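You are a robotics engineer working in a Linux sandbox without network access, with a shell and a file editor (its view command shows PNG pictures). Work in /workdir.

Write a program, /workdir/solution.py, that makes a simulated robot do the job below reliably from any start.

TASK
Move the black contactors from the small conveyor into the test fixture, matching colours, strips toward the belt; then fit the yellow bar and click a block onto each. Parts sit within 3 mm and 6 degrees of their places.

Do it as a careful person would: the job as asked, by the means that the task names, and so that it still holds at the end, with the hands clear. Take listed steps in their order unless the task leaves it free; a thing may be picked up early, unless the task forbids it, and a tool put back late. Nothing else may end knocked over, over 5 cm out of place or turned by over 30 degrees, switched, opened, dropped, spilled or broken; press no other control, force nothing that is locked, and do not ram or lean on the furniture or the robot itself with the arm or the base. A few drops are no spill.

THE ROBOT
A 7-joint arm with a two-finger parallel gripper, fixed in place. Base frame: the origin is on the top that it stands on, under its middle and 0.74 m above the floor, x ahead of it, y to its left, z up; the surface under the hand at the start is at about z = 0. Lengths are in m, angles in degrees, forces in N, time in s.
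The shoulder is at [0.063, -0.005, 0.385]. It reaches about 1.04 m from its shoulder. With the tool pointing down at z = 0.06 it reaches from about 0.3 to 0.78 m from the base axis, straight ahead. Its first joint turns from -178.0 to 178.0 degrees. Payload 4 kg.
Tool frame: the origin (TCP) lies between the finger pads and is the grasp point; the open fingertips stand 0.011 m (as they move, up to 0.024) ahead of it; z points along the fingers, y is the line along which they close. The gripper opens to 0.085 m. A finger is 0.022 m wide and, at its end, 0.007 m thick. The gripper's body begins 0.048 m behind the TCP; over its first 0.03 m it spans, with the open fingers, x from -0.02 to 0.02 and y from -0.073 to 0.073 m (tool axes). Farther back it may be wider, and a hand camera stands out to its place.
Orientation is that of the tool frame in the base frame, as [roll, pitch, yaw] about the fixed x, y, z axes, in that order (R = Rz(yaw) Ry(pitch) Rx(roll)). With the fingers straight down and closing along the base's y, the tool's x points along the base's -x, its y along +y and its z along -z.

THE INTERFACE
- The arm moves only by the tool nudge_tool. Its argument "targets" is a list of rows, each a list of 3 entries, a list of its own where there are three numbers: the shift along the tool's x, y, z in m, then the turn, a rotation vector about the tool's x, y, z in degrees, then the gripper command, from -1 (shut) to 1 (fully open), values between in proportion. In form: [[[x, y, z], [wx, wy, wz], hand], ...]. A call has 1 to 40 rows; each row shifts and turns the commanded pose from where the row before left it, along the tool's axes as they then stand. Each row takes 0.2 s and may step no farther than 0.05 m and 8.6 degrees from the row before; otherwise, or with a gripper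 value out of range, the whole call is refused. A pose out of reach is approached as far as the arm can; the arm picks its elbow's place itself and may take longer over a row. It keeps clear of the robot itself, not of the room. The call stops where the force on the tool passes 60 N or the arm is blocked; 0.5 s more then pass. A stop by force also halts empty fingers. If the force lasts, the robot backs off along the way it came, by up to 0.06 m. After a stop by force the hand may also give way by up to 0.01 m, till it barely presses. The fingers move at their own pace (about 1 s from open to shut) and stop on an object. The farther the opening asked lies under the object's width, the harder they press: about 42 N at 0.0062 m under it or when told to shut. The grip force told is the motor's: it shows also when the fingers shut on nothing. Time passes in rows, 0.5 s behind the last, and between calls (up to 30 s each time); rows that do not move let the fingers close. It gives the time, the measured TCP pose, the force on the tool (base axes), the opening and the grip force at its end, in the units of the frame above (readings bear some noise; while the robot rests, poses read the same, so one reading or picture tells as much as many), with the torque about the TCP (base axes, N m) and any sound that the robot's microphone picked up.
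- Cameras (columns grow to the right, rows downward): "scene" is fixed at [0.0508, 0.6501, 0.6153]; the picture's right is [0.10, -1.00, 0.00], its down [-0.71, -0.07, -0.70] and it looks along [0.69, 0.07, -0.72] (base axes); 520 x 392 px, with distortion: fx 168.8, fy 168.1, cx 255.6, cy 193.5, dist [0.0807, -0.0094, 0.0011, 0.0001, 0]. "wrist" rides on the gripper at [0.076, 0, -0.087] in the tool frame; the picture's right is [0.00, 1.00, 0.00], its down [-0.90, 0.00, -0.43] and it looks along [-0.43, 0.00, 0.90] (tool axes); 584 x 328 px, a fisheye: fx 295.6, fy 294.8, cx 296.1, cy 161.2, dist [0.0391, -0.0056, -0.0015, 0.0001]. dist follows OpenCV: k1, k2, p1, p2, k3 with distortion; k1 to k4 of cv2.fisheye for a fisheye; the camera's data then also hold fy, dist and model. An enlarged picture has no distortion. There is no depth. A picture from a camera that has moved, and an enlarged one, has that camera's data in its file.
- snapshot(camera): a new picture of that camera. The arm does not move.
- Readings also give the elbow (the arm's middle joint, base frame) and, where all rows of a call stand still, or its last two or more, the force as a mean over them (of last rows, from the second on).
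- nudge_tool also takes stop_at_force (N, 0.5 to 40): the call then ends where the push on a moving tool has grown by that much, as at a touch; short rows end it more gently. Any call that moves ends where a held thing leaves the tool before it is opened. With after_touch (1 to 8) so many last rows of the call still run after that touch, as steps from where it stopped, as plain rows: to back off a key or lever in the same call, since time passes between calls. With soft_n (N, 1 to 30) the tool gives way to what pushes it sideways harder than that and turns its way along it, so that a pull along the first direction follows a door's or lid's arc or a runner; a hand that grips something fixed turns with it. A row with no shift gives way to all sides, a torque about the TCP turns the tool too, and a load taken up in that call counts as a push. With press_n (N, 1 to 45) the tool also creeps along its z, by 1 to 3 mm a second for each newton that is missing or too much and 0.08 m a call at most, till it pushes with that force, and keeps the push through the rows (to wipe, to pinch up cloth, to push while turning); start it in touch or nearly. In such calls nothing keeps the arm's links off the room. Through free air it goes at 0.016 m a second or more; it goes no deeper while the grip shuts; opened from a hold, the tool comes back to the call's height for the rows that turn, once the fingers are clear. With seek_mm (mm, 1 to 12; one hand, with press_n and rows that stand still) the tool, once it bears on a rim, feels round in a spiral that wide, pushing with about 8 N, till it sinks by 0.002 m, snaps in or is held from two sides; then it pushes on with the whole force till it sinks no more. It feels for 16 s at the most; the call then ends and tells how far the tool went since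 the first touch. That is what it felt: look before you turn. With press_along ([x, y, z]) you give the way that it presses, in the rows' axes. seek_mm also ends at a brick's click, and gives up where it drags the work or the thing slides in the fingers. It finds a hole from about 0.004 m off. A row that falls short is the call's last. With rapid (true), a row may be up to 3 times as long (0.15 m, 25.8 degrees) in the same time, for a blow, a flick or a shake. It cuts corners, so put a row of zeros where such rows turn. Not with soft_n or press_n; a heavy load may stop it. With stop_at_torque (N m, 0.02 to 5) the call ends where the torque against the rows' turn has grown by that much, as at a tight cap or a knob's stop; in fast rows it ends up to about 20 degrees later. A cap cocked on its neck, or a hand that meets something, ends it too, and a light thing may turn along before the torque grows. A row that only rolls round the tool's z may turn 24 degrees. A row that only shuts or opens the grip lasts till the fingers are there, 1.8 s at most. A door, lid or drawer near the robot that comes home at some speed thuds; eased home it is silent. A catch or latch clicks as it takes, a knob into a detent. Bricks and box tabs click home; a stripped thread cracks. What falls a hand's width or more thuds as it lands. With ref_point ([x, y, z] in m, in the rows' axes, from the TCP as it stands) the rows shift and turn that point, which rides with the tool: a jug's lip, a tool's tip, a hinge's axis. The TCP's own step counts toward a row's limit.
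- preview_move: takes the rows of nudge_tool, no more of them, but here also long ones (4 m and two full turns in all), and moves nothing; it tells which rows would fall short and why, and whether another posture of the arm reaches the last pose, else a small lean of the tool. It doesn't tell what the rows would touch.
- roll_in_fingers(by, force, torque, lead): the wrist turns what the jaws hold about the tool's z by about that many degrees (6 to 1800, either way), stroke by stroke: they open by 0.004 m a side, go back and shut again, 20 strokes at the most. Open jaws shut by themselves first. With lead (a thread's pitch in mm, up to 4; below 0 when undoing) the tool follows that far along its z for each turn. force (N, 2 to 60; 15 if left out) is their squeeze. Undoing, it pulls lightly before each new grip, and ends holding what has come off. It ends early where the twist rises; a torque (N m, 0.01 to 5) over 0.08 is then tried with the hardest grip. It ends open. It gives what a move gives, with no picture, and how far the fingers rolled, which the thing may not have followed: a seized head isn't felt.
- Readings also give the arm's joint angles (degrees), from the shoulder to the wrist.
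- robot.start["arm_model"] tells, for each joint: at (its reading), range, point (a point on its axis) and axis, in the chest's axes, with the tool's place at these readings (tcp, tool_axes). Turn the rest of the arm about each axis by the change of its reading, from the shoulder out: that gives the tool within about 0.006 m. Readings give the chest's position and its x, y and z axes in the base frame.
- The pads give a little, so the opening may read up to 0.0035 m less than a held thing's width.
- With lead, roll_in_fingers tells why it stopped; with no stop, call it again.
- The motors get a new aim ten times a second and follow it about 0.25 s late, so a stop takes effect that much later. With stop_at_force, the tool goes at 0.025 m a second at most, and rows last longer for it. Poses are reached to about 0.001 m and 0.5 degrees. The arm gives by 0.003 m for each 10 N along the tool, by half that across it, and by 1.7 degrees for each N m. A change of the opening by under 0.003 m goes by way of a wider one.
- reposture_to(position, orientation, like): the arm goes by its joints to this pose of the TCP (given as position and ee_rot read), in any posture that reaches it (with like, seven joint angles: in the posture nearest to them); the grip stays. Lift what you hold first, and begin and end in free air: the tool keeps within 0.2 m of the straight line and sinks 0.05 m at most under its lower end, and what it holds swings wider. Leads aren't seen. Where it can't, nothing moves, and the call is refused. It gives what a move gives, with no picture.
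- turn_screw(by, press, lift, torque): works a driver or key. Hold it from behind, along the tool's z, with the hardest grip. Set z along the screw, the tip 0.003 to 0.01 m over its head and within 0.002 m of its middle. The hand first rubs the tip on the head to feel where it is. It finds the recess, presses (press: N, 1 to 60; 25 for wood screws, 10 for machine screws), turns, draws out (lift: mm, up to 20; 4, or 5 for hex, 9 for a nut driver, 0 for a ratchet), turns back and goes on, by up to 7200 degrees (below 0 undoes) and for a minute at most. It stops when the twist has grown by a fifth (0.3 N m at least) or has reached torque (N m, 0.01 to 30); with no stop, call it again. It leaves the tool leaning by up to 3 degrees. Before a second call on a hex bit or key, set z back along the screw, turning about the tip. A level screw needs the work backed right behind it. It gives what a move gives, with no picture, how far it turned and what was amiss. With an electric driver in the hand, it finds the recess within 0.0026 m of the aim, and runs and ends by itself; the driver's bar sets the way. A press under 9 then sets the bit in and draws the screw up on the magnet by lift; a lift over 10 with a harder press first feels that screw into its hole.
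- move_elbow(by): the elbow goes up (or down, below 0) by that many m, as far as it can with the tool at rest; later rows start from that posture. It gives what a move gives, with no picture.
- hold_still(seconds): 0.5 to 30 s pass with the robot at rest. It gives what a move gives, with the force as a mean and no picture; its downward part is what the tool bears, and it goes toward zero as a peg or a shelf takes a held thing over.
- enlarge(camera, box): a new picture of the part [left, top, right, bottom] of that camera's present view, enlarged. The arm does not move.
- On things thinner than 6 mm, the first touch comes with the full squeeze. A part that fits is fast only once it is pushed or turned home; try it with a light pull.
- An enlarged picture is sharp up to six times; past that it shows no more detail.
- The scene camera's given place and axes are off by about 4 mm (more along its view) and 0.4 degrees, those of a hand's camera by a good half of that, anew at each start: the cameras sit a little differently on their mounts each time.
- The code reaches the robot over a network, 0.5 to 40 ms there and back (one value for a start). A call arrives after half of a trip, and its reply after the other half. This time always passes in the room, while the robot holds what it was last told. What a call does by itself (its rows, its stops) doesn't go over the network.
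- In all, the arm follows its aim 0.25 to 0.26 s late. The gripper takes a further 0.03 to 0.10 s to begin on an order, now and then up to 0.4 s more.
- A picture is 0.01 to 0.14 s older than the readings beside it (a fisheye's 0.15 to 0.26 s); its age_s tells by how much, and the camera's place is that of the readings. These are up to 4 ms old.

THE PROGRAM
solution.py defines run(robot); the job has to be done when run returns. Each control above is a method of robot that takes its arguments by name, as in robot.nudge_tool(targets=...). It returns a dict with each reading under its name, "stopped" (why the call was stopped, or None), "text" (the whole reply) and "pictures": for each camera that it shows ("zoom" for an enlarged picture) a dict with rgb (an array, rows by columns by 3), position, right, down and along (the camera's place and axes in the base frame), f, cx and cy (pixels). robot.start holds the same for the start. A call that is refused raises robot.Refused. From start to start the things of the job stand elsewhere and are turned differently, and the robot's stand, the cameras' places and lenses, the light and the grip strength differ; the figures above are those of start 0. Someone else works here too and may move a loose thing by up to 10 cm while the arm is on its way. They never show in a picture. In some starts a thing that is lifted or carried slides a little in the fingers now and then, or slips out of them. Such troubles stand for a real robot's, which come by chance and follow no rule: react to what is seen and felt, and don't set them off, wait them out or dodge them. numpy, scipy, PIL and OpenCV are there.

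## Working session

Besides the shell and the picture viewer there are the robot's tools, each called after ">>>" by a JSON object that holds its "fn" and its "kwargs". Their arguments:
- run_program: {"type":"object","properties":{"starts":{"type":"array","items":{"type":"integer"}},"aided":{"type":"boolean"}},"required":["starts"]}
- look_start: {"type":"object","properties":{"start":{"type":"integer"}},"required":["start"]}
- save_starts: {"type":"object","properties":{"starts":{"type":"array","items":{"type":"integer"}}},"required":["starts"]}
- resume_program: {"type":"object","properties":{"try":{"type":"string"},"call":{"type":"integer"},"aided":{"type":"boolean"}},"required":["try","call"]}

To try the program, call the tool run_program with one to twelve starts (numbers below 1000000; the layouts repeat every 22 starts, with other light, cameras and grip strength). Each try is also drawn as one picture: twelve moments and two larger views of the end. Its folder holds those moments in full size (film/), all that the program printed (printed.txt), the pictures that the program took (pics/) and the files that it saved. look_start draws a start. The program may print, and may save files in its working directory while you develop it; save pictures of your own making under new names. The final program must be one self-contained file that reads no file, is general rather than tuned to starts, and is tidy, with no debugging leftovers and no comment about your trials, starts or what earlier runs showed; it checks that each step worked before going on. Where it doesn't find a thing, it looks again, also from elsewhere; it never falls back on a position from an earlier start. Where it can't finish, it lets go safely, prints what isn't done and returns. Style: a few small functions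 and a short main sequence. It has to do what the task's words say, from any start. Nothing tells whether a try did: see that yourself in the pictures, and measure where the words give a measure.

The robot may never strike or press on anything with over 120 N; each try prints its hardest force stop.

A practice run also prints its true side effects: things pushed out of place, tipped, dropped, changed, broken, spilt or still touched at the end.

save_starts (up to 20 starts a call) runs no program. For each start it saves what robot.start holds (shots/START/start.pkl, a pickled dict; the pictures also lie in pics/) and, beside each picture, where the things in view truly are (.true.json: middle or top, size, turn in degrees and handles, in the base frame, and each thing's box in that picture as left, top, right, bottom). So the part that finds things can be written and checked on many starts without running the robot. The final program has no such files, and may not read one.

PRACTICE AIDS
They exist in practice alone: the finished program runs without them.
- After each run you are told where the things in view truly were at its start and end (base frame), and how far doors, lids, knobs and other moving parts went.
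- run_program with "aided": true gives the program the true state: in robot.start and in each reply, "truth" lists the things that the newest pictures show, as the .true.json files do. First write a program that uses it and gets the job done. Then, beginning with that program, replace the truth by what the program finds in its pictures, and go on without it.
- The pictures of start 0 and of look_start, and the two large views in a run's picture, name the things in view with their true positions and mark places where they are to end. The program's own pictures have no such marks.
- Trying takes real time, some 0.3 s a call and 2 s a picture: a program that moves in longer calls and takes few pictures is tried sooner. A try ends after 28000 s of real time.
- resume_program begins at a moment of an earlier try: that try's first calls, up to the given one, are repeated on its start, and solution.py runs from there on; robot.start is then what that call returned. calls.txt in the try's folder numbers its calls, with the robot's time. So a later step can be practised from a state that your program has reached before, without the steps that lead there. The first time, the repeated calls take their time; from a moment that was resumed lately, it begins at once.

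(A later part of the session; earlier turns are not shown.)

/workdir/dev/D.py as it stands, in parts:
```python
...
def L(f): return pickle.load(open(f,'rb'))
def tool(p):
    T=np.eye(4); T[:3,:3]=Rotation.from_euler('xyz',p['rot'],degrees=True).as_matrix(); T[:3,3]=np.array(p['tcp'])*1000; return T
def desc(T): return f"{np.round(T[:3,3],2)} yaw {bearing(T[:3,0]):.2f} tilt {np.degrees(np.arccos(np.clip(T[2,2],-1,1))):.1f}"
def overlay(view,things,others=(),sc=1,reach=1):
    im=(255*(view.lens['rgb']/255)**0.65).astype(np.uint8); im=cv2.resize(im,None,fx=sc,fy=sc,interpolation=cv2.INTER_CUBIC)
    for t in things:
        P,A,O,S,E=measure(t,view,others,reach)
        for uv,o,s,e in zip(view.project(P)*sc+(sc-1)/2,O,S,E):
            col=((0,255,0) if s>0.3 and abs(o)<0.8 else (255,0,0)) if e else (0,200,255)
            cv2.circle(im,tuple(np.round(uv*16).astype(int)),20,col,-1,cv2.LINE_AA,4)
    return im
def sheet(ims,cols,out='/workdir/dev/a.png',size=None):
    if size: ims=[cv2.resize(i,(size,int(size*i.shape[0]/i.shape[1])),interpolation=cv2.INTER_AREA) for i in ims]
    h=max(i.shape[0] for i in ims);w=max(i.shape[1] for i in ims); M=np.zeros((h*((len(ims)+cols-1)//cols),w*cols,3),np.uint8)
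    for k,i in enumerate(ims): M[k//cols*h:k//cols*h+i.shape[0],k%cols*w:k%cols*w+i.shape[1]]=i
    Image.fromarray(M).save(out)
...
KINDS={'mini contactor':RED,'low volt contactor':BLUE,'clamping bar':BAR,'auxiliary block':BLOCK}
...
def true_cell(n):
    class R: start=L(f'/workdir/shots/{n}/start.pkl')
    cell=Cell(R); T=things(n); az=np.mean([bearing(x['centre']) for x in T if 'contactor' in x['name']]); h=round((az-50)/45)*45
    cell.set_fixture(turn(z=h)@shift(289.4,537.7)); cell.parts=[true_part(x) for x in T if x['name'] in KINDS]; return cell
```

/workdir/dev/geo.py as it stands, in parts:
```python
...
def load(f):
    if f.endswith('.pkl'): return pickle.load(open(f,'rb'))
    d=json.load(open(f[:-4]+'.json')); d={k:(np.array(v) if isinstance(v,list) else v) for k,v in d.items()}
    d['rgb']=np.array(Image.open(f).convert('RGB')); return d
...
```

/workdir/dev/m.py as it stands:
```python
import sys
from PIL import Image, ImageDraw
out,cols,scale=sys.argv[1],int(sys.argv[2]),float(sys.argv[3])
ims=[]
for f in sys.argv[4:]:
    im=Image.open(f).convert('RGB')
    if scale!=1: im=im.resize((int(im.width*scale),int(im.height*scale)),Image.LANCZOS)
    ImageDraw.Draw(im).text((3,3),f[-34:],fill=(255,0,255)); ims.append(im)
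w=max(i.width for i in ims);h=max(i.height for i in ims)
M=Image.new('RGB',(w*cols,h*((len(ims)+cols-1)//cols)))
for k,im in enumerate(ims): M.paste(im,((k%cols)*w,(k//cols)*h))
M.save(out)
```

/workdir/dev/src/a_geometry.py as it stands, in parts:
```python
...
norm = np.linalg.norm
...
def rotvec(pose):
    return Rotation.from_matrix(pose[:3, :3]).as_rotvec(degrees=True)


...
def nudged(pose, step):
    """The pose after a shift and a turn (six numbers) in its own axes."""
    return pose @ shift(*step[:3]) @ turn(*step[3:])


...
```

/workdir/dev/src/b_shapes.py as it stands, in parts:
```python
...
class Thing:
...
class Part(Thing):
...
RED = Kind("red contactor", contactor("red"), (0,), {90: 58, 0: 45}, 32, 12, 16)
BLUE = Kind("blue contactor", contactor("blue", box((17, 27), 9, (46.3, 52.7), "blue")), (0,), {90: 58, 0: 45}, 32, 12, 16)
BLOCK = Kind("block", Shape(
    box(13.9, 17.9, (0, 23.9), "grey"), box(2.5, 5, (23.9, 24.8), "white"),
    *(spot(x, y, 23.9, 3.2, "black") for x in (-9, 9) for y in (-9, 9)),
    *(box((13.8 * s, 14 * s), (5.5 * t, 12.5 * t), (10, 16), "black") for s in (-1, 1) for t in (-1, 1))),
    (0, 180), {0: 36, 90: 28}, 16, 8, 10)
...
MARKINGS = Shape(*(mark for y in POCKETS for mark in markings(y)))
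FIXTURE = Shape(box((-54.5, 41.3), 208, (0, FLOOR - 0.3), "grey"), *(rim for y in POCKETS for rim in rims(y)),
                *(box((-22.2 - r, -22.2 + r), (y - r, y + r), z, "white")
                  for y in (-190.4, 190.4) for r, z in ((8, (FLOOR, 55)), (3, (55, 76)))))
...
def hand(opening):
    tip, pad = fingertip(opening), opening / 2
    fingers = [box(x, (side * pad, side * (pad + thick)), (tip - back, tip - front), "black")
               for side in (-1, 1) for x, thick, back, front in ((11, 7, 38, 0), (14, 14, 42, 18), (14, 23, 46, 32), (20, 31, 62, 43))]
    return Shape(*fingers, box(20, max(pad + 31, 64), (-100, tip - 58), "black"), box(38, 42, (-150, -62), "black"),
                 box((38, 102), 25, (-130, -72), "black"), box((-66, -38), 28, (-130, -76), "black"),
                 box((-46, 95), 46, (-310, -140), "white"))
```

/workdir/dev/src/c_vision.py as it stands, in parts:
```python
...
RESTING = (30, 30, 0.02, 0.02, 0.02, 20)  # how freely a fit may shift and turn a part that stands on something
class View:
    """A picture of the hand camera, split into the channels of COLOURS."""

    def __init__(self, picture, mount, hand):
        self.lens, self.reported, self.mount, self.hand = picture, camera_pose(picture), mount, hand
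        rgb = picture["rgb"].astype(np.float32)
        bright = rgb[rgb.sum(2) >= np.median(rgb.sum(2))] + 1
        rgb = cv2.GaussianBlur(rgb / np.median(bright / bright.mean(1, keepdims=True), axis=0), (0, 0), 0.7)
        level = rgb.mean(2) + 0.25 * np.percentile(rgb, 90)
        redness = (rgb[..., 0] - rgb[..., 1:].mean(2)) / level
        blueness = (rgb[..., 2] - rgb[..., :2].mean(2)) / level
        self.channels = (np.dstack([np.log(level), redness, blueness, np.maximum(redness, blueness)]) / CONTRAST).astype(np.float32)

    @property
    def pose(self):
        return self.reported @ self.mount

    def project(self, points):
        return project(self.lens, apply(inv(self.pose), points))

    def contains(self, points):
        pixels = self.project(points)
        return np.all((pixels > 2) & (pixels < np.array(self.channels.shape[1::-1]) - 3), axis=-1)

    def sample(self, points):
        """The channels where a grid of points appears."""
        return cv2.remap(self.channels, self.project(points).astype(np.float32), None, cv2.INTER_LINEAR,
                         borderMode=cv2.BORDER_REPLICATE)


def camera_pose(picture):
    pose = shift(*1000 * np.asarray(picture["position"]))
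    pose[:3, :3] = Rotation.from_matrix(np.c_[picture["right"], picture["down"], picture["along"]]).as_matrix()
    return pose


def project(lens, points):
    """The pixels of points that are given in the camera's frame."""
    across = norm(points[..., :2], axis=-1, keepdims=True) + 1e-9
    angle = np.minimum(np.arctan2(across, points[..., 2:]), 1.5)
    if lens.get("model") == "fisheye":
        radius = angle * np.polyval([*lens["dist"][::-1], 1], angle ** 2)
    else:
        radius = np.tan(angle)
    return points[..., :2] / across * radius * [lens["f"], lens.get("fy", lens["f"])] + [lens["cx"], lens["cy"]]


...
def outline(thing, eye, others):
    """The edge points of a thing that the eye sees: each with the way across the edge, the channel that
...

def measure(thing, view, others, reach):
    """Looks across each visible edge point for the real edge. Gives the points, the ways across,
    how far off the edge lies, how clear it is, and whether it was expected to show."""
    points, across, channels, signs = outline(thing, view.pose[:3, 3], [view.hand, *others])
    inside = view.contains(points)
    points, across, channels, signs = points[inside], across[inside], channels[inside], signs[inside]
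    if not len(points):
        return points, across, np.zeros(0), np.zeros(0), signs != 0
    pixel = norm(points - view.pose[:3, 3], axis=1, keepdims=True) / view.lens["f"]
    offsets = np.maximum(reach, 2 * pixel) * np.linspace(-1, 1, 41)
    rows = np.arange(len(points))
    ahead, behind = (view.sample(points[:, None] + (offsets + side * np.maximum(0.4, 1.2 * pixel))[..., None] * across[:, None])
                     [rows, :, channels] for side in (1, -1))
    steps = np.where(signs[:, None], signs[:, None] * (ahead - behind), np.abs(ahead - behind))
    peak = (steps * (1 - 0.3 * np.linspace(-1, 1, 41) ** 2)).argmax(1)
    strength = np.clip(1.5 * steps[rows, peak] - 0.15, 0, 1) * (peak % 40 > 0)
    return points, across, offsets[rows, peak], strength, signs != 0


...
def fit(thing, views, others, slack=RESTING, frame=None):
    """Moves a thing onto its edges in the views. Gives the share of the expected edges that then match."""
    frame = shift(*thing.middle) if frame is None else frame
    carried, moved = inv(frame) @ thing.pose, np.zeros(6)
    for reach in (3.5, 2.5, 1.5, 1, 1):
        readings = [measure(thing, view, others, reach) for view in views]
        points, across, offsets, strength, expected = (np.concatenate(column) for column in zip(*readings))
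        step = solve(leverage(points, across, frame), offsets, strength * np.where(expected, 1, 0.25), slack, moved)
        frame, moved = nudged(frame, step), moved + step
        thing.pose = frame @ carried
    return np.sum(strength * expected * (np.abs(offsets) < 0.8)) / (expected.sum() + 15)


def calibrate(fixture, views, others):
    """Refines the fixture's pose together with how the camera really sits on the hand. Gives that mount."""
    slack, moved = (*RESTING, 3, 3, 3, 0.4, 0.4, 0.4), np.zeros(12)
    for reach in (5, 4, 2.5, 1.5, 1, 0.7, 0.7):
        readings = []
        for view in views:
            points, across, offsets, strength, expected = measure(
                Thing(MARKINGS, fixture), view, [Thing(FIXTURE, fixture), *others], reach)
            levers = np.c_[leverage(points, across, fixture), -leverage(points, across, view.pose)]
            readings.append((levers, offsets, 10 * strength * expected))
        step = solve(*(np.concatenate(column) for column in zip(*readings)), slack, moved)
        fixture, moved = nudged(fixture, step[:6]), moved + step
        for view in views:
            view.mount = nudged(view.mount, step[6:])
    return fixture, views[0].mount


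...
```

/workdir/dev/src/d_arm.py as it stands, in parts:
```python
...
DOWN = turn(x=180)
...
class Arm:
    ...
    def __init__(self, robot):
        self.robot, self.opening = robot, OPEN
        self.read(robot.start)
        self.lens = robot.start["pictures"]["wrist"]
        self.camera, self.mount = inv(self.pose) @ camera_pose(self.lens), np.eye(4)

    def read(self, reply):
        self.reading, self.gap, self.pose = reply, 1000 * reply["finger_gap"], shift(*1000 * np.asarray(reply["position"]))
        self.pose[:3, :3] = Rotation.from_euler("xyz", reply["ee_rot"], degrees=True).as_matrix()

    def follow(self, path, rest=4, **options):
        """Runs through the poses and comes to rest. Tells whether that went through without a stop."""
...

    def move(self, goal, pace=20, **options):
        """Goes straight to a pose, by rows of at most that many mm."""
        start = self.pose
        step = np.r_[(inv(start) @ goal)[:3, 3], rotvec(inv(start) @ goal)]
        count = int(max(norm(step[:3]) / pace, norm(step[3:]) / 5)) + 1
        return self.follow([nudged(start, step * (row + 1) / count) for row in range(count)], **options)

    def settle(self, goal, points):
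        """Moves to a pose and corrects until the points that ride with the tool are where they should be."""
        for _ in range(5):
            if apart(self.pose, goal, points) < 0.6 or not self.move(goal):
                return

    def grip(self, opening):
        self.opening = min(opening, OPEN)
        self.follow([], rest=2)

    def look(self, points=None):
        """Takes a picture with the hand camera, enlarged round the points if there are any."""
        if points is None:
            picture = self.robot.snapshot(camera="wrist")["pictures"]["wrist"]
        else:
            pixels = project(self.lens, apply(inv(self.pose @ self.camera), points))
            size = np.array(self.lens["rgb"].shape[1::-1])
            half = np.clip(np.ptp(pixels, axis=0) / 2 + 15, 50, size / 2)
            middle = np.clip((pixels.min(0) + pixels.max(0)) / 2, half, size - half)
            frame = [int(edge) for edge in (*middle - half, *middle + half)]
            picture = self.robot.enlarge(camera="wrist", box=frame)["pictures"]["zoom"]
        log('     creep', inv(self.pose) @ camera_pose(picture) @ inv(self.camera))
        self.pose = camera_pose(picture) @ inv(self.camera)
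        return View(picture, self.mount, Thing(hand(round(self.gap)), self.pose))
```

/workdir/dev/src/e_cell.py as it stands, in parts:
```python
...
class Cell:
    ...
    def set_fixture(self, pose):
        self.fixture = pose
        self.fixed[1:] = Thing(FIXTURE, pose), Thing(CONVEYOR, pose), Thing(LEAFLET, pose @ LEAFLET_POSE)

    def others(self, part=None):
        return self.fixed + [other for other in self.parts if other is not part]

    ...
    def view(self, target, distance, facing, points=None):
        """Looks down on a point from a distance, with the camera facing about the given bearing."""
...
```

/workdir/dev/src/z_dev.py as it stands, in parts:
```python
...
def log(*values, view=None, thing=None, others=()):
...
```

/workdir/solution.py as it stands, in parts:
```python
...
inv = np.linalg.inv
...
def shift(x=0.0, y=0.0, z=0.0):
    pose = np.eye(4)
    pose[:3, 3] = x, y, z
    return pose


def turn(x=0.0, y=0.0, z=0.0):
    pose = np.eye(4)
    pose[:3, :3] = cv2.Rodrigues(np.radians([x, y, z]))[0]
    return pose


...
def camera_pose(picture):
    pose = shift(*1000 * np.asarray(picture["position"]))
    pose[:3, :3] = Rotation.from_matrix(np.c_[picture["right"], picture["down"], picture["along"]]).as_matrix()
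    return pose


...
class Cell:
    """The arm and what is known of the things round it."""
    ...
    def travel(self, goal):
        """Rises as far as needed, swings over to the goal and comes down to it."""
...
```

```bash
cd /workdir; R=runs/011_start0; python3 dev/m.py dev/a.png 4 0.8 $R/o002.jpg $R/o005.jpg $R/o006.jpg $R/o008.jpg; python3 - <<'E'
import pickle
for n in (51,61,69,76):
    r=pickle.load(open(f'/workdir/runs/011_start0/v{n:03d}.pkl','rb')); print(list(r.keys()),[x for x in r['truth'] if 'mini' in x['name'] and (x['centre'][0]<0.35 or n==51)][:1])
E
sed -n 26,48p $R/joints.txt; sed -n 44,52p $R/calls.txt | cut -c1-200
```

```text
['stopped', '3.66 times; it has an f, cx and cy of its own', 'truth', 'pictures'] [{'name': 'mini contactor', 'centre': [0.42, 0.423, 0.091], 'size': [0.045, 0.058, 0.062], 'yaw': -91.0, 'tilt': 0, 'foot_top_z': [0.06, 0.122]}]
['stopped', '2.21 times; it has an f, cx and cy of its own', 'truth', 'pictures'] [{'name': 'mini contactor', 'centre': [0.291, 0.679, 0.068], 'size': [0.045, 0.058, 0.062], 'yaw': -90.0, 'tilt': 0, 'foot_top_z': [0.037, 0.1]}]
['stopped', '2.19 times; it has an f, cx and cy of its own', 'truth', 'pictures'] [{'name': 'mini contactor', 'centre': [0.289, 0.679, 0.061], 'size': [0.045, 0.058, 0.062], 'yaw': -90.0, 'tilt': 5, 'foot_top_z': [0.028, 0.094]}]
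['stopped', '2.20 times; it has an f, cx and cy of its own', 'truth', 'pictures'] [{'name': 'mini contactor', 'centre': [0.29, 0.68, 0.061], 'size': [0.045, 0.058, 0.062], 'yaw': -89.0, 'tilt': 5, 'foot_top_z': [0.028, 0.094]}]
41 nudge_tool 126.5 [0.2906, 0.6072, 0.0669] [-179.8, -0.3, 90.0] [64.0, 67.6, -12.4, 56.5, 13.4, 56.8, 13.8] 0.0577 [0.9, 0.0, -1.9]
42 nudge_tool 128.1 [0.2897, 0.6057, 0.0677] [-179.9, -0.1, 90.3] [64.0, 67.5, -12.4, 56.7, 13.5, 57.0, 13.9] 0.0577 [0.2, -0.6, -1.8]
43 nudge_tool 129.6 [0.29, 0.6071, 0.0688] [-179.9, -0.1, 90.2] [64.1, 67.6, -12.4, 56.4, 13.5, 57.2, 14.0] 0.0577 [0.4, 0.5, -1.9]
44 nudge_tool 131.1 [0.2904, 0.6059, 0.0663] [179.9, 0.0, 89.9] [64.3, 67.6, -12.1, 56.7, 13.6, 56.8, 13.4] 0.0577 [-0.4, -0.4, -2.3]
45 nudge_tool 132.6 [0.289, 0.6064, 0.0683] [179.9, 0.0, 90.4] [64.4, 67.5, -12.2, 56.7, 13.7, 57.1, 13.7] 0.0577 [0.7, 0.0, -2.5]
46 nudge_tool 134.7 [0.2898, 0.6068, 0.0507] [-180.0, 0.0, 90.3] [64.3, 69.2, -12.1, 56.3, 13.7, 55.7, 13.8] 0.0577 [-1.6, -4.1, 7.4]
47 nudge_tool 136.2 [0.2898, 0.6068, 0.0507] [179.9, 0.0, 90.4] [64.3, 69.1, -12.1, 56.3, 13.8, 55.7, 13.8] 0.0647 [0.4, 0.0, 1.1]
48 nudge_tool 138.4 [0.2885, 0.6059, 0.1046] [179.9, 0.0, 90.4] [64.1, 64.3, -12.7, 56.6, 13.3, 60.3, 14.0] 0.0647 [-1.1, 0.3, -0.9]
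50 nudge_tool 143.5 [0.4184, 0.4169, 0.159] [-180.0, -5.0, 86.9] [37.9, 46.6, -16.2, 87.4, 12.5, 43.8, 29.3] 0.0701 [0.2, 0.5, 0.4]
52 nudge_tool 145.6 [0.4197, 0.4197, 0.1344] [180.0, -5.0, 88.6] [38.0, 49.3, -16.1, 87.3, 13.6, 41.4, 30.4] 0.0701 [-0.9, 0.0, 0.8]
53 nudge_tool 147.2 [0.4198, 0.4186, 0.1343] [-180.0, -5.0, 88.1] [38.1, 49.2, -16.0, 87.5, 13.4, 41.2, 30.0] 0.0701 [-0.5, -0.3, -0.5]
54 nudge_tool 148.7 [0.4184, 0.42, 0.1342] [-180.0, -5.0, 88.6] [38.2, 49.3, -16.1, 87.5, 13.6, 41.3, 30.2] 0.0701 [-0.5, -0.2, 0.5]
55 nudge_tool 150.2 [0.4185, 0.419, 0.1344] [-180.0, -5.0, 88.1] [38.2, 49.2, -15.9, 87.7, 13.4, 41.1, 29.8] 0.0701 [-0.1, -0.5, -0.5]
56 nudge_tool 151.7 [0.4199, 0.4193, 0.1343] [-180.0, -5.0, 88.1] [38.1, 49.3, -16.0, 87.4, 13.4, 41.3, 30.0] 0.0701 [0.5, 0.3, 0.3]
57 nudge_tool 154.0 [0.4206, 0.4228, 0.0991] [180.0, -5.0, 88.6] [38.8, 53.0, -15.1, 87.3, 14.4, 37.7, 29.7] 0.0701 [-0.3, -0.7, -0.4]
58 nudge_tool 155.8 [0.4205, 0.4229, 0.0993] [180.0, -5.0, 88.6] [38.8, 53.0, -15.1, 87.3, 14.4, 37.7, 29.7] 0.0575 [-0.9, 0.6, -0.1]
59 nudge_tool 158.4 [0.4185, 0.4165, 0.1589] [180.0, -5.0, 88.6] [37.3, 46.8, -17.0, 87.3, 13.1, 44.0, 30.7] 0.0575 [-0.6, -0.7, -1.9]
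60 nudge_tool 163.5 [0.2914, 0.6782, 0.0768] [180.0, -5.3, 90.4] [66.3, 73.6, -13.9, 40.4, 13.1, 62.1, 15.0] 0.0575 [0.8, 0.3, -2.2]
62 nudge_tool 165.6 [0.2909, 0.6788, 0.0632] [179.9, -10.2, 90.4] [64.3, 71.1, -14.7, 50.4, 13.2, 50.1, 14.6] 0.0575 [-0.1, 0.7, -0.5]
63 nudge_tool 167.1 [0.2902, 0.678, 0.0622] [179.9, -10.2, 90.4] [64.4, 70.9, -14.6, 50.9, 13.2, 49.8, 14.5] 0.0575 [0.9, 0.4, -1.6]
64 nudge_tool 168.6 [0.2895, 0.6769, 0.0636] [179.9, -10.5, 90.0] [64.2, 70.5, -14.6, 51.8, 13.1, 49.1, 14.2] 0.0575 [-0.2, 0.9, -1.6]
65 nudge_tool 170.1 [0.2905, 0.6778, 0.064] [179.9, -10.5, 90.5] [64.1, 70.7, -14.8, 51.2, 13.2, 49.5, 14.8] 0.0575 [0.1, -0.3, -2.8]
66 nudge_tool 171.6 [0.2897, 0.6771, 0.0635] [179.9, -10.2, 90.1] [64.4, 70.7, -14.6, 51.2, 13.2, 49.8, 14.3] 0.0575 [-0.1, 1.2, -1.5]
44 131.1 s nudge_tool
45 132.6 s nudge_tool
46 134.7 s nudge_tool
47 136.2 s nudge_tool
48 138.4 s nudge_tool
49 138.4 s enlarge
50 143.5 s nudge_tool
51 143.5 s enlarge
52 145.6 s nudge_tool
```

View /workdir/dev/a.png

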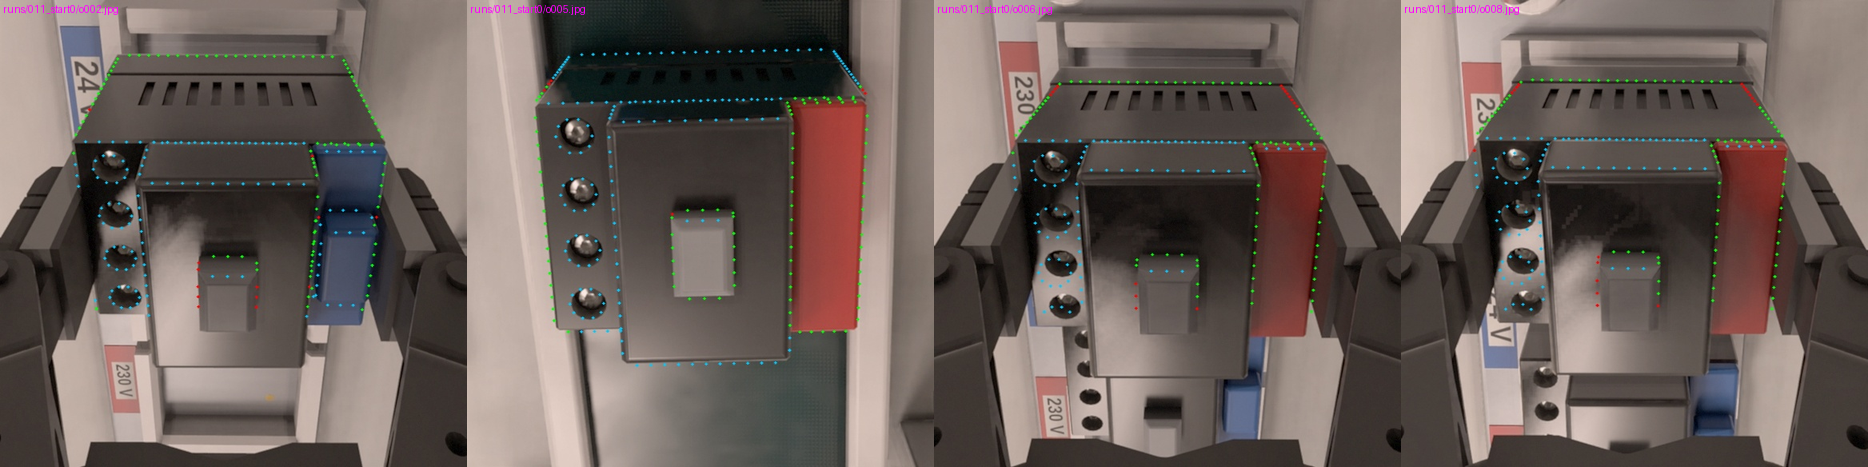

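```bash
cd /workdir; python3 - <<'E'
p='dev/src/b_shapes.py'; s=open(p).read()
s=s.replace("(20, 31, 62, 43))","(20, 31, 70, 43))").replace("(-100, tip - 58)","(-100, -48)")
open(p,'w').write(s)
p='dev/src/d_arm.py'; s=open(p).read()
s=s.replace("""        log('     creep', inv(self.pose) @ camera_pose(picture) @ inv(self.camera))
        self.pose = camera_pose(picture) @ inv(self.camera)
""","")
open(p,'w').write(s)
E
cat > dev/exp.sh <<'E'
#!/bin/bash
# usage: exp.sh file  -> solution.py = sources + file (defining run) + harness
cd /workdir; cat dev/src/[a-y]_*.py "$1" dev/src/z_dev.py > solution.py; python3 -m py_compile solution.py
E
chmod +x dev/exp.sh
cat > dev/e1.py <<'E'

def run(robot):
    cell = Cell(robot); arm = cell.arm
    goal = shift(290, 600, 130) @ turn(z=90) @ DOWN
    cell.travel(goal); aim = goal.copy()
    def step(tag, rows, rest=4, **kw):
        nonlocal aim
        for r in rows: aim = aim @ shift(*r)
        arm.read(robot.nudge_tool(targets=[[[v / 1000 for v in r], [0, 0, 0], 1] for r in rows + [(0, 0, 0)] * rest], **kw))
        log(tag, inv(aim) @ arm.pose)
    def look():
        log('   cam', inv(aim) @ camera_pose(robot.snapshot(camera='wrist')['pictures']['wrist']) @ inv(arm.camera))
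    log('start', inv(aim) @ arm.pose); look()
    for s in (1, 3): arm.read(robot.hold_still(seconds=s)); log('hold', inv(aim) @ arm.pose)
    look()
    for i in range(4):
        step('up', [(0, 0, -10)]); step('down', [(0, 0, 10)])
    for i in range(6): step('d2', [(0, 0, 2)])
    for i in range(6): step('d.2', [(0, 0, 0.2)])
    for i in range(4): step('x.3', [(0.3, 0, 0)])
    for i in range(3): step('d2 saf', [(0, 0, 2)], 0, stop_at_force=10)
    for i in range(3): step('still', [], 4)
    look()
E
dev/exp.sh dev/e1.py
```

```text
(no output)
```

>>> {"fn": "run_program", "kwargs": {"starts": [0], "aided": true}}

```text
start 0: the program ran to its end; ended at 55 s after 36 calls; force stops 0; side effects: none; picture: runs/012_start0/film.png
truly, at the start (base frame, m): low volt contactor middle [0.42, 0.341, 0.091], turned -89.0 degrees; mini contactor middle [0.42, 0.423, 0.091], turned -91.0 degrees; low volt contactor middle [0.421, 0.496, 0.091], turned 96.0 degrees; mini contactor middle [0.424, 0.567, 0.091], turned -89.0 degrees; mini contactor middle [0.419, 0.705, 0.091], turned 87.0 degrees; clamping bar middle [0.147, 0.511, 0.013], turned -86.0 degrees; auxiliary block middle [0.213, 0.33, 0.012], turned -56.0 degrees; auxiliary block middle [0.219, 0.249, 0.012], turned -83.0 degrees; auxiliary block middle [0.36, 0.262, 0.012], turned 9.0 degrees; auxiliary block middle [0.303, 0.181, 0.012], turned -93.0 degrees; auxiliary block middle [0.286, 0.255, 0.012], turned -67.0 degrees; leaflet middle [0.587, 0.531, 0.243], turned -92.0 degrees
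truly, at the end (base frame, m): low volt contactor middle [0.42, 0.341, 0.091], turned -89.0 degrees; mini contactor middle [0.42, 0.423, 0.091], turned -91.0 degrees; low volt contactor middle [0.421, 0.496, 0.091], turned 96.0 degrees; mini contactor middle [0.424, 0.567, 0.091], turned -89.0 degrees; mini contactor middle [0.419, 0.705, 0.091], turned 87.0 degrees; clamping bar middle [0.147, 0.511, 0.013], turned -86.0 degrees; auxiliary block middle [0.213, 0.33, 0.012], turned -56.0 degrees; auxiliary block middle [0.219, 0.249, 0.012], turned -83.0 degrees; auxiliary block middle [0.36, 0.262, 0.012], turned 9.0 degrees; auxiliary block middle [0.303, 0.181, 0.012], turned -93.0 degrees; auxiliary block middle [0.286, 0.255, 0.012], turned -67.0 degrees; leaflet middle [0.587, 0.531, 0.243], turned -92.0 degrees
```

```bash
cd /workdir; cut -d' ' -f3- runs/012_start0/log.txt
```

```text
start <-0.4 0.2 -0.9 | -0.0 0.1 0.1> 
   cam <-1.0 -0.2 -1.2 | 0.1 0.0 0.2> 
hold <-0.5 0.1 -0.7 | -0.0 0.1 0.1> 
hold <-0.5 0.1 -0.8 | -0.0 0.1 0.1> 
   cam <-1.1 -0.4 -1.2 | 0.1 0.0 0.2> 
up <-0.4 0.7 0.1 | -0.0 0.1 0.1> 
down <-0.6 -0.1 -0.6 | -0.0 0.1 0.1> 
up <-1.4 0.0 -0.8 | -0.0 0.1 0.1> 
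down <-0.5 -0.5 -0.9 | -0.0 0.1 0.1> 
up <-0.2 0.1 -0.3 | -0.0 0.1 0.1> 
down <-0.9 -0.5 -0.3 | -0.0 0.1 0.1> 
up <-0.4 0.1 -0.3 | -0.0 0.1 0.1> 
down <-0.4 0.2 -0.7 | -0.0 0.1 0.1> 
d2 <-0.3 0.1 -0.8 | -0.0 0.1 0.1> 
d2 <-0.4 0.3 -0.6 | -0.0 0.1 0.1> 
d2 <-0.1 0.2 -0.4 | -0.0 0.1 0.1> 
d2 <-0.3 0.3 -0.1 | -0.0 0.1 0.1> 
d2 <0.0 0.4 -0.3 | -0.0 0.1 0.1> 
d2 <0.1 0.3 -1.2 | -0.0 0.1 0.1> 
d.2 <0.1 0.4 -0.5 | -0.0 0.1 0.1> 
d.2 <-1.0 0.3 0.7 | -0.0 0.1 0.1> 
d.2 <-1.0 0.3 0.5 | -0.0 0.1 0.1> 
d.2 <0.0 0.3 0.1 | -0.0 0.1 0.1> 
d.2 <0.0 0.3 -0.1 | -0.0 0.1 0.1> 
d.2 <0.0 0.3 -0.3 | -0.0 0.1 0.1> 
x.3 <-0.3 0.3 -0.3 | -0.0 0.1 0.1> 
x.3 <-0.6 0.3 -0.3 | -0.0 0.1 0.1> 
x.3 <0.0 0.1 -0.5 | -0.0 0.1 0.1> 
x.3 <-0.4 0.1 0.7 | -0.0 0.1 0.1> 
d2 saf <-0.4 0.1 1.0 | -0.0 0.1 0.1> 
d2 saf <-0.2 1.4 1.1 | -0.0 0.1 0.1> 
d2 saf <-0.3 0.9 0.7 | -0.0 0.1 0.1> 
still <-0.3 1.0 0.6 | -0.0 0.1 0.1> 
still <-0.3 1.0 0.7 | -0.0 0.1 0.1> 
still <-0.3 1.0 0.6 | -0.0 0.1 0.1> 
   cam <-1.2 0.7 0.1 | 0.1 0.0 0.2> 
end 
```

```bash
cd /workdir; cat >> dev/D.py <<'E'
def readings(run):
    out={}
    for l in open(f'/workdir/runs/{run}/joints.txt'):
        c=int(l.split()[0]); g=re.findall(r'\[([^\]]*)\]',l); f=lambda s:[float(v) for v in s.split(',')]
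        out[c]=(tool({'tcp':f(g[0]),'rot':f(g[1])}),float(l.split(']')[3].split()[0])*1000)
    return out
def pic(run,c):
    r=L(f'/workdir/runs/{run}/v{c:03d}.pkl'); return list(r['pictures'].values())[0],r.get('truth')
def getview(run,c,mount=np.eye(4)):
    R=readings(run); T,gap=R[max(k for k in R if k<c)]; return View(pic(run,c)[0],mount,Thing(hand(round(gap)),T))
import re
E
cat > dev/t15.py <<'E'
from D import *
run='011_start0'; NOM=shift(76,0,-87)@turn(y=-25.43)@turn(z=90)
for mode in ('cam','tcp'):
    vs=[getview(run,c) for c in (5,7,9,11,13)]
    if mode=='tcp':
        for v in vs: v.reported=v.hand.pose@NOM
    else: print([np.r_[(inv(v.hand.pose@NOM)@v.reported)[:3,3],rotvec(inv(v.hand.pose@NOM)@v.reported)].round(2) for v in vs])
    fx,m=calibrate(shift(290,537),vs,[]); print(mode,desc(fx),m[:3,3],rotvec(m))
    for c in (5,7,9,11,13,3,15,17):
        v=getview(run,c,m)
        if mode=='tcp': v.reported=v.hand.pose@NOM
        th=Thing(MARKINGS,fx); q=fit(th,[v],[Thing(FIXTURE,fx)]); print('  ',c,desc(th.pose),round(q,2))
E
python3 dev/t15.py
```

```text
[array([-0.46,  0.34, -0.95, -0.02, -0.03, -0.02]), array([-0.51,  0.43, -0.83, -0.06, -0.04,  0.03]), array([ 0.44,  1.1 , -0.44, -0.16,  0.02,  0.1 ]), array([ 0.8 ,  0.4 , -0.66, -0.04,  0.04,  0.07]), array([-0.26,  1.11, -0.47, -0.12, -0.07,  0.04])]
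cam [289.5  537.48   0.  ] yaw 0.02 tilt 0.0 [0.9  1.37 2.88] [-0.12  0.08 -0.25]
   5 [289.5  537.49   0.  ] yaw 0.02 tilt 0.0 0.96
   7 [289.5  537.48   0.  ] yaw 0.02 tilt 0.0 0.94
   9 [289.49 537.63   0.  ] yaw 0.05 tilt 0.0 0.89
   11 [289.48 537.34  -0.  ] yaw 0.03 tilt 0.0 0.92
   13 [289.56 537.48  -0.  ] yaw -0.01 tilt 0.0 0.91
   3 [288.72 536.89  -0.  ] yaw 0.01 tilt 0.0 0.48
   15 [288.47 536.98   0.  ] yaw 0.03 tilt 0.0 0.61
   17 [289.13 537.1    0.  ] yaw 0.01 tilt 0.0 0.41
tcp [290.18 538.12   0.  ] yaw -0.01 tilt 0.0 [1.16 2.31 2.29] [-0.13  0.03 -0.22]
   5 [290.17 538.15   0.  ] yaw -0.03 tilt 0.0 0.96
   7 [290.17 537.95  -0.  ] yaw 0.01 tilt 0.0 0.94
   9 [290.48 538.16   0.  ] yaw 0.12 tilt 0.0 0.89
   11 [290.03 538.22   0.  ] yaw 0.04 tilt 0.0 0.92
   13 [290.16 538.16  -0.  ] yaw 0.02 tilt 0.0 0.91
   3 [289.95 537.52  -0.  ] yaw -0.04 tilt 0.0 0.49
   15 [289.32 537.57   0.  ] yaw 0.04 tilt 0.0 0.61
   17 [290.23 537.67  -0.  ] yaw 0.02 tilt 0.0 0.4
```

```bash
cd /workdir; python3 - <<'E'
p='dev/src/c_vision.py'; s=open(p).read()
s=s.replace('''    def __init__(self, picture, mount, hand):
        self.lens, self.reported, self.mount, self.hand = picture, camera_pose(picture), mount, hand
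''','''    def __init__(self, picture, pose, hand):
        self.lens, self.pose, self.hand = picture, pose, hand
''')
s=s.replace('''    @property
    def pose(self):
        return self.reported @ self.mount

''','')
a=s.index("def camera_pose("); b=s.index("def project(lens")
s=s[:a]+s[b:]
s=s.replace('''    """Refines the fixture's pose together with how the camera really sits on the hand. Gives that mount."""''','''    """Refines the fixture's pose together with how the camera sits on the hand. Gives both: that as a correction."""''')
s=s.replace("def calibrate(fixture, views, others):","def calibrate(fixture, views):").replace("[Thing(FIXTURE, fixture), *others], reach)","[Thing(FIXTURE, fixture)], reach)")
s=s.replace("slack, moved = (*RESTING, 3, 3, 3, 0.4, 0.4, 0.4), np.zeros(12)","slack, moved, mount = (*RESTING, 3, 3, 3, 0.4, 0.4, 0.4), np.zeros(12), np.eye(4)")
s=s.replace("fixture, moved = nudged(fixture, step[:6]), moved + step","fixture, mount, moved = nudged(fixture, step[:6]), nudged(mount, step[6:]), moved + step")
s=s.replace("view.mount = nudged(view.mount, step[6:])","view.pose = nudged(view.pose, step[6:])").replace("return fixture, views[0].mount","return fixture, mount")
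s=s.replace("    return np.sum(strength * expected * (np.abs(offsets) < 0.8)) / (expected.sum() + 15)","""    tolerance = max(0.8, 1.2 * norm(thing.middle - views[0].pose[:3, 3]) / views[0].lens["f"])
    return np.sum(strength * expected * (np.abs(offsets) < tolerance)) / (expected.sum() + 15)""")
open(p,'w').write(s)
p='dev/src/d_arm.py'; s=open(p).read()
s=s.replace('''        self.camera, self.mount = inv(self.pose) @ camera_pose(self.lens), np.eye(4)
''','''        camera = shift(*1000 * np.asarray(self.lens["position"]))
        camera[:3, :3] = Rotation.from_matrix(np.c_[self.lens["right"], self.lens["down"], self.lens["along"]]).as_matrix()
        self.camera = inv(self.pose) @ camera
''')
s=s.replace("View(picture, self.mount, Thing","View(picture, self.pose @ self.camera, Thing")
a=s.index("    def move(self"); b=s.index("    def grip(")
s=s[:a]+'''    def move(self, goal, pace=20, **options):
        """Goes straight to a pose, by rows of at most that many mm."""
        start = self.pose
        step = np.r_[(inv(start) @ goal)[:3, 3], rotvec(inv(start) @ goal)]
        count = int(max(norm(step[:3]) / pace, norm(step[3:]) / 5)) + 1
        return self.follow([nudged(start, step * (row + 1) / count) for row in range(count)], **options)

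    def slide(self, way, pace=20, **options):
        """Shifts the tool by a vector in the base frame, which leaves its attitude exactly as it is."""
        return self.move(shift(*way) @ self.pose, pace, **options)

    def align(self, goal, radius):
        """Moves to a pose, and again while the tool is so turned that it matters at that distance from it."""
        for _ in range(5):
            if not self.move(goal) or radius * np.radians(norm(rotvec(inv(goal) @ self.pose))) < 0.9:
                return

'''+s[b:]
open(p,'w').write(s)
p='dev/D.py'; s=open(p).read()
s=s.replace("def getview(run,c,mount=np.eye(4)):","NOM=shift(76,0,-87)@turn(y=-25.43)@turn(z=90)\ndef getview(run,c,mount=np.eye(4)):").replace("return View(pic(run,c)[0],mount,","return View(pic(run,c)[0],T@NOM@mount,")
open(p,'w').write(s)
E
cat > dev/t15.py <<'E'
from D import *
run='011_start0'
vs=[getview(run,c) for c in (5,7,9,11,13)]; fx,m=calibrate(shift(290,537),vs); cell=true_cell(0); cell.set_fixture(fx); ims=[]
for c in (19,21,23):
    v=getview(run,c,m); B=[p for p in true_cell(0).parts if p.kind is BLOCK]
    print([round(fit(b,[v],cell.others(None)[:4]),2) for b in B]); ims.append(overlay(v,B,cell.fixed,sc=2)[:520,130:1030])
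for c,k in ((32,BLUE),(61,RED),(69,RED),(76,RED)):
    v=getview(run,c,m); x=[x for x in pic(run,c)[1] if KINDS.get(x['name']) is k and x['centre'][0]<0.35][0]
    p=Part(k,shift(*np.array(x['centre'])*1000)@turn(z=x['yaw']+90)@shift(z=-31)); q=fit(p,[v],cell.fixed,(10,1,10,.3,10,.5),v.hand.pose@shift(z=12)); print(c,x['centre'],x['tilt'],p.middle,desc(p.pose),q)
sheet(ims,2)
E
python3 dev/t15.py
```

```text
[np.float64(0.44), np.float64(0.53), np.float64(0.53), np.float64(0.58), np.float64(0.4)]
[np.float64(0.38), np.float64(0.44), np.float64(0.0), np.float64(0.0), np.float64(0.0)]
[np.float64(0.0), np.float64(0.0), np.float64(0.38), np.float64(0.5), np.float64(0.51)]
32 [0.29, 0.61, 0.069] 0 [290.07 608.45  67.59] [290.07 608.61  36.84] yaw 0.12 tilt 0.3 0.7831006860317187
61 [0.291, 0.679, 0.068] 0 [291.51 677.68  68.  ] [291.49 677.71  37.25] yaw 0.10 tilt 0.1 0.7628617256295448
69 [0.289, 0.679, 0.061] 5 [288.91 677.44  62.67] [288.88 677.39  31.92] yaw -0.16 tilt 0.1 0.6247514449109968
76 [0.29, 0.68, 0.061] 5 [289.71 677.91  62.53] [289.7  677.99  31.78] yaw 0.73 tilt 0.2 0.5861974671783065
```

View /workdir/dev/a.png

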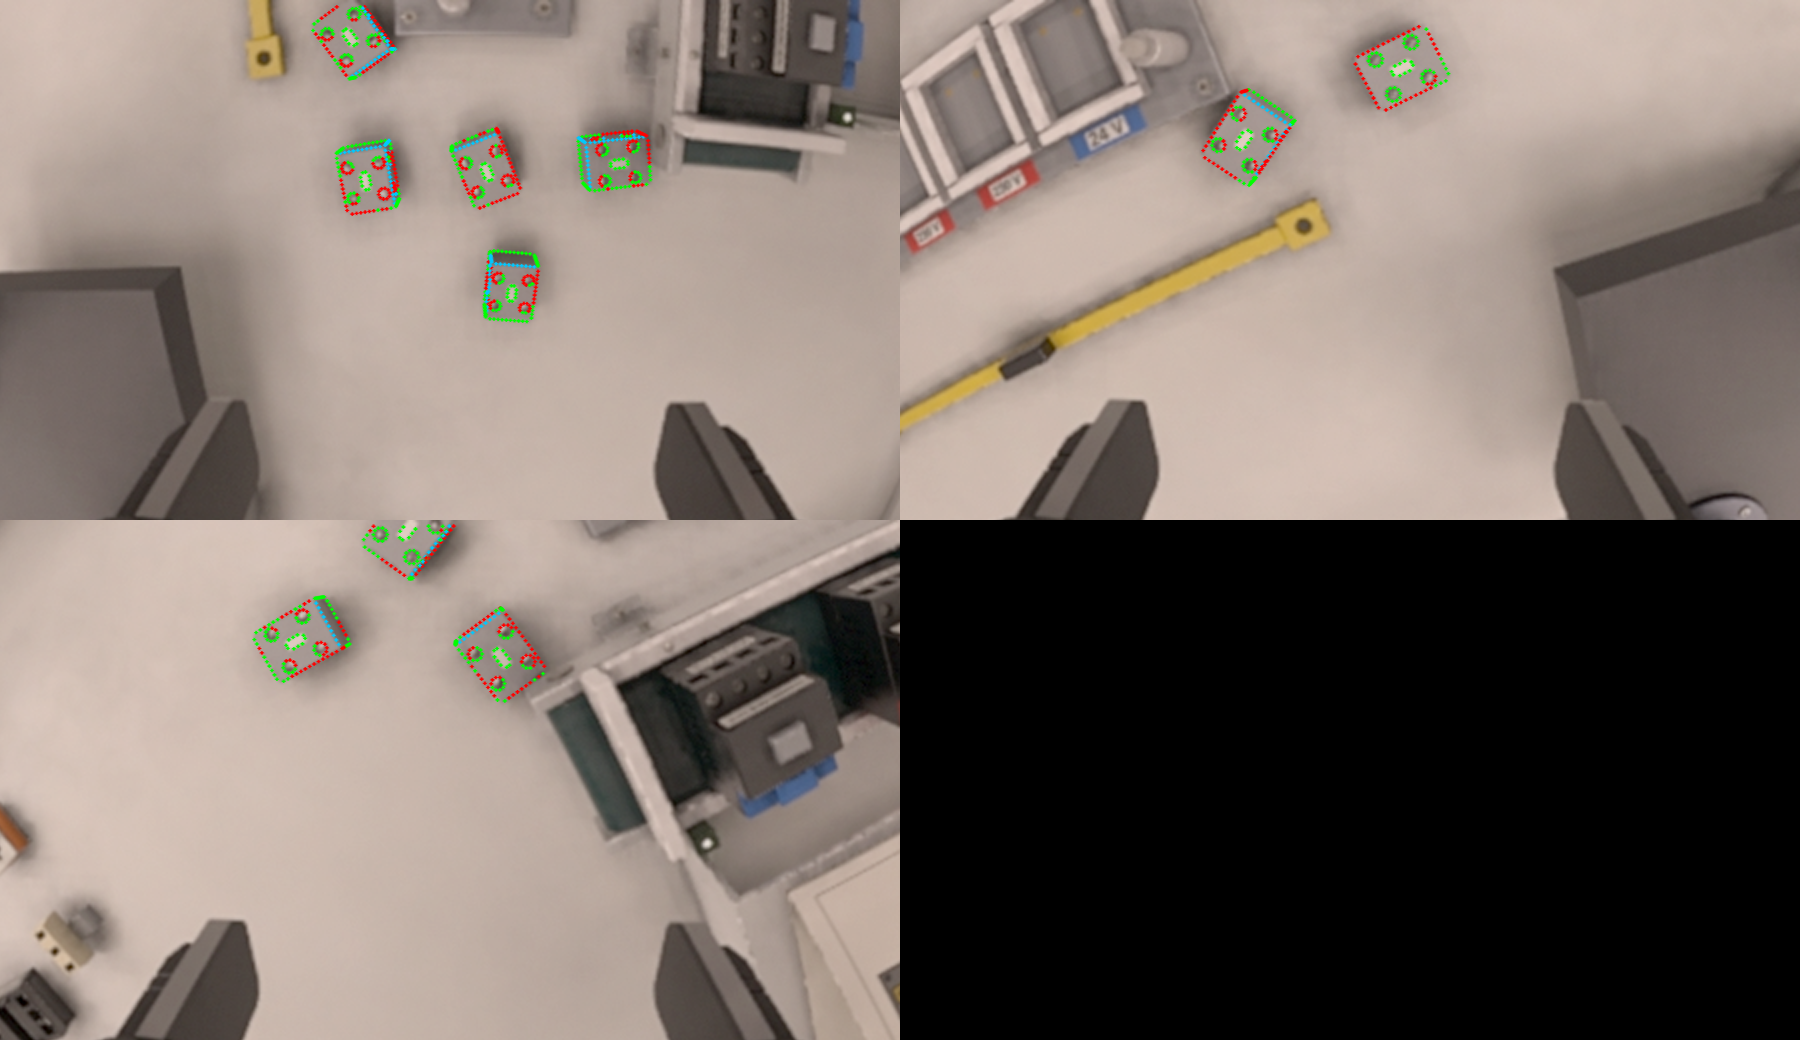

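```bash
cd /workdir; python3 - <<'E'
p='dev/src/c_vision.py'; s=open(p).read()
s=s.replace('''def measure(thing, view, others, reach):''','''def search_in_hand(thing, view, others, pivot, reach, swing):
    """Slides and turns a thing between the fingers. Gives the poses that match best at their pitch, the best first."""
    steps = np.arange(-reach, reach + 1.0)
    slides = np.array([(x, 0, z) for x in steps for z in steps]) @ pivot[:3, :3].T
    matches = []
    for pitch in np.arange(-swing, swing + 1, 2):
        pose = pivot @ turn(y=pitch) @ inv(pivot) @ thing.pose
        points, across, channels, signs = outline(Thing(thing.shape, pose), view.pose[:3, 3], [view.hand, *others])
        rows = np.arange(len(points))
        ahead, behind = (view.sample((points + side * across)[:, None] + slides)[rows, :, channels] for side in (0.7, -0.7))
        change = np.clip(ahead - behind, -1, 1)
        score = np.where(signs[:, None], signs[:, None] * change, 0.4 * np.abs(change)).mean(0)
        matches.append((score.max(), shift(*slides[score.argmax()]) @ pose))
    return [pose for _, pose in sorted(matches, key=lambda match: -match[0])]


def measure(thing, view, others, reach):''')
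open(p,'w').write(s)
E
cat > dev/t15.py <<'E'
from D import *
run='011_start0'
vs=[getview(run,c) for c in (5,7,9,11,13)]; fx,m=calibrate(shift(290,537),vs); cell=true_cell(0); cell.set_fixture(fx); ims=[]
for c,k in ((32,BLUE),(40,BLUE),(61,RED),(69,RED),(76,RED)):
    v=getview(run,c,m); x=[x for x in pic(run,c)[1] if KINDS.get(x['name']) is k and x['centre'][0]<0.35][0]
    p=Part(k,shift(*np.array(x['centre'])*1000)@turn(z=x['yaw']+90)@shift(z=-31)); pv=v.hand.pose@shift(z=12); t=time.time()
    P=search_in_hand(p,v,cell.fixed,pv,8,12); print(c,x['centre'],x['tilt'],round(time.time()-t,1))
    for pose in P[:4]:
        p.pose=pose; a=rotvec(p.pose)[0]; q=fit(p,[v],cell.fixed,(10,1,10,.3,10,.5),pv); print('    ',round(a,1),p.middle,rotvec(p.pose),round(q,2))
    p.pose=P[0]; fit(p,[v],cell.fixed,(10,1,10,.3,10,.5),pv); ims.append(overlay(v,[p],cell.fixed))
sheet([ims[0],ims[2],ims[3]],3)
E
python3 dev/t15.py
```

```text
32 [0.29, 0.61, 0.069] 0 0.8
     0.0 [290.07 608.44  67.57] [0.31 0.   0.13] 0.78
     2.0 [290.07 608.43  67.57] [0.33 0.   0.12] 0.78
     -2.0 [290.07 608.44  67.58] [ 0.31 -0.    0.12] 0.78
     4.0 [290.07 608.44  67.58] [ 0.32 -0.    0.13] 0.78
40 [0.29, 0.608, 0.064] 0 0.9
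     0.0 [289.9  606.53  62.81] [-0.03 -0.08  0.73] 0.77
     -2.0 [289.9  606.53  62.82] [-0.04 -0.08  0.73] 0.77
     2.0 [289.9  606.53  62.82] [-0.04 -0.08  0.73] 0.77
     4.0 [289.91 606.53  62.81] [-0.03 -0.09  0.72] 0.76
61 [0.291, 0.679, 0.068] 0 0.8
     -0.0 [291.21 676.79  70.24] [-4.98  0.03  0.01] 0.64
     -4.0 [291.23 676.79  70.24] [-4.99  0.03  0.01] 0.63
     -2.0 [291.23 676.78  70.21] [-4.98  0.03  0.01] 0.63
     2.0 [291.5  677.69  68.02] [0.06 0.04 0.1 ] 0.76
69 [0.289, 0.679, 0.061] 5 0.8
     4.0 [289.26 678.44  60.3 ] [ 5.09  0.02 -0.02] 0.74
     6.0 [289.38 679.86  60.49] [ 8.35 -0.04  0.13] 0.62
     8.0 [289.37 679.87  60.5 ] [ 8.35 -0.04  0.12] 0.63
     0.0 [288.91 677.43  62.65] [-0.09  0.05 -0.15] 0.62
76 [0.29, 0.68, 0.061] 5 0.8
     4.0 [289.95 679.    60.37] [5.32 0.03 0.77] 0.75
     6.0 [290.07 680.32  60.46] [ 8.42 -0.04  0.94] 0.66
     8.0 [290.08 680.32  60.42] [ 8.43 -0.05  0.94] 0.66
     10.0 [290.08 680.31  60.42] [ 8.44 -0.04  0.94] 0.66
```

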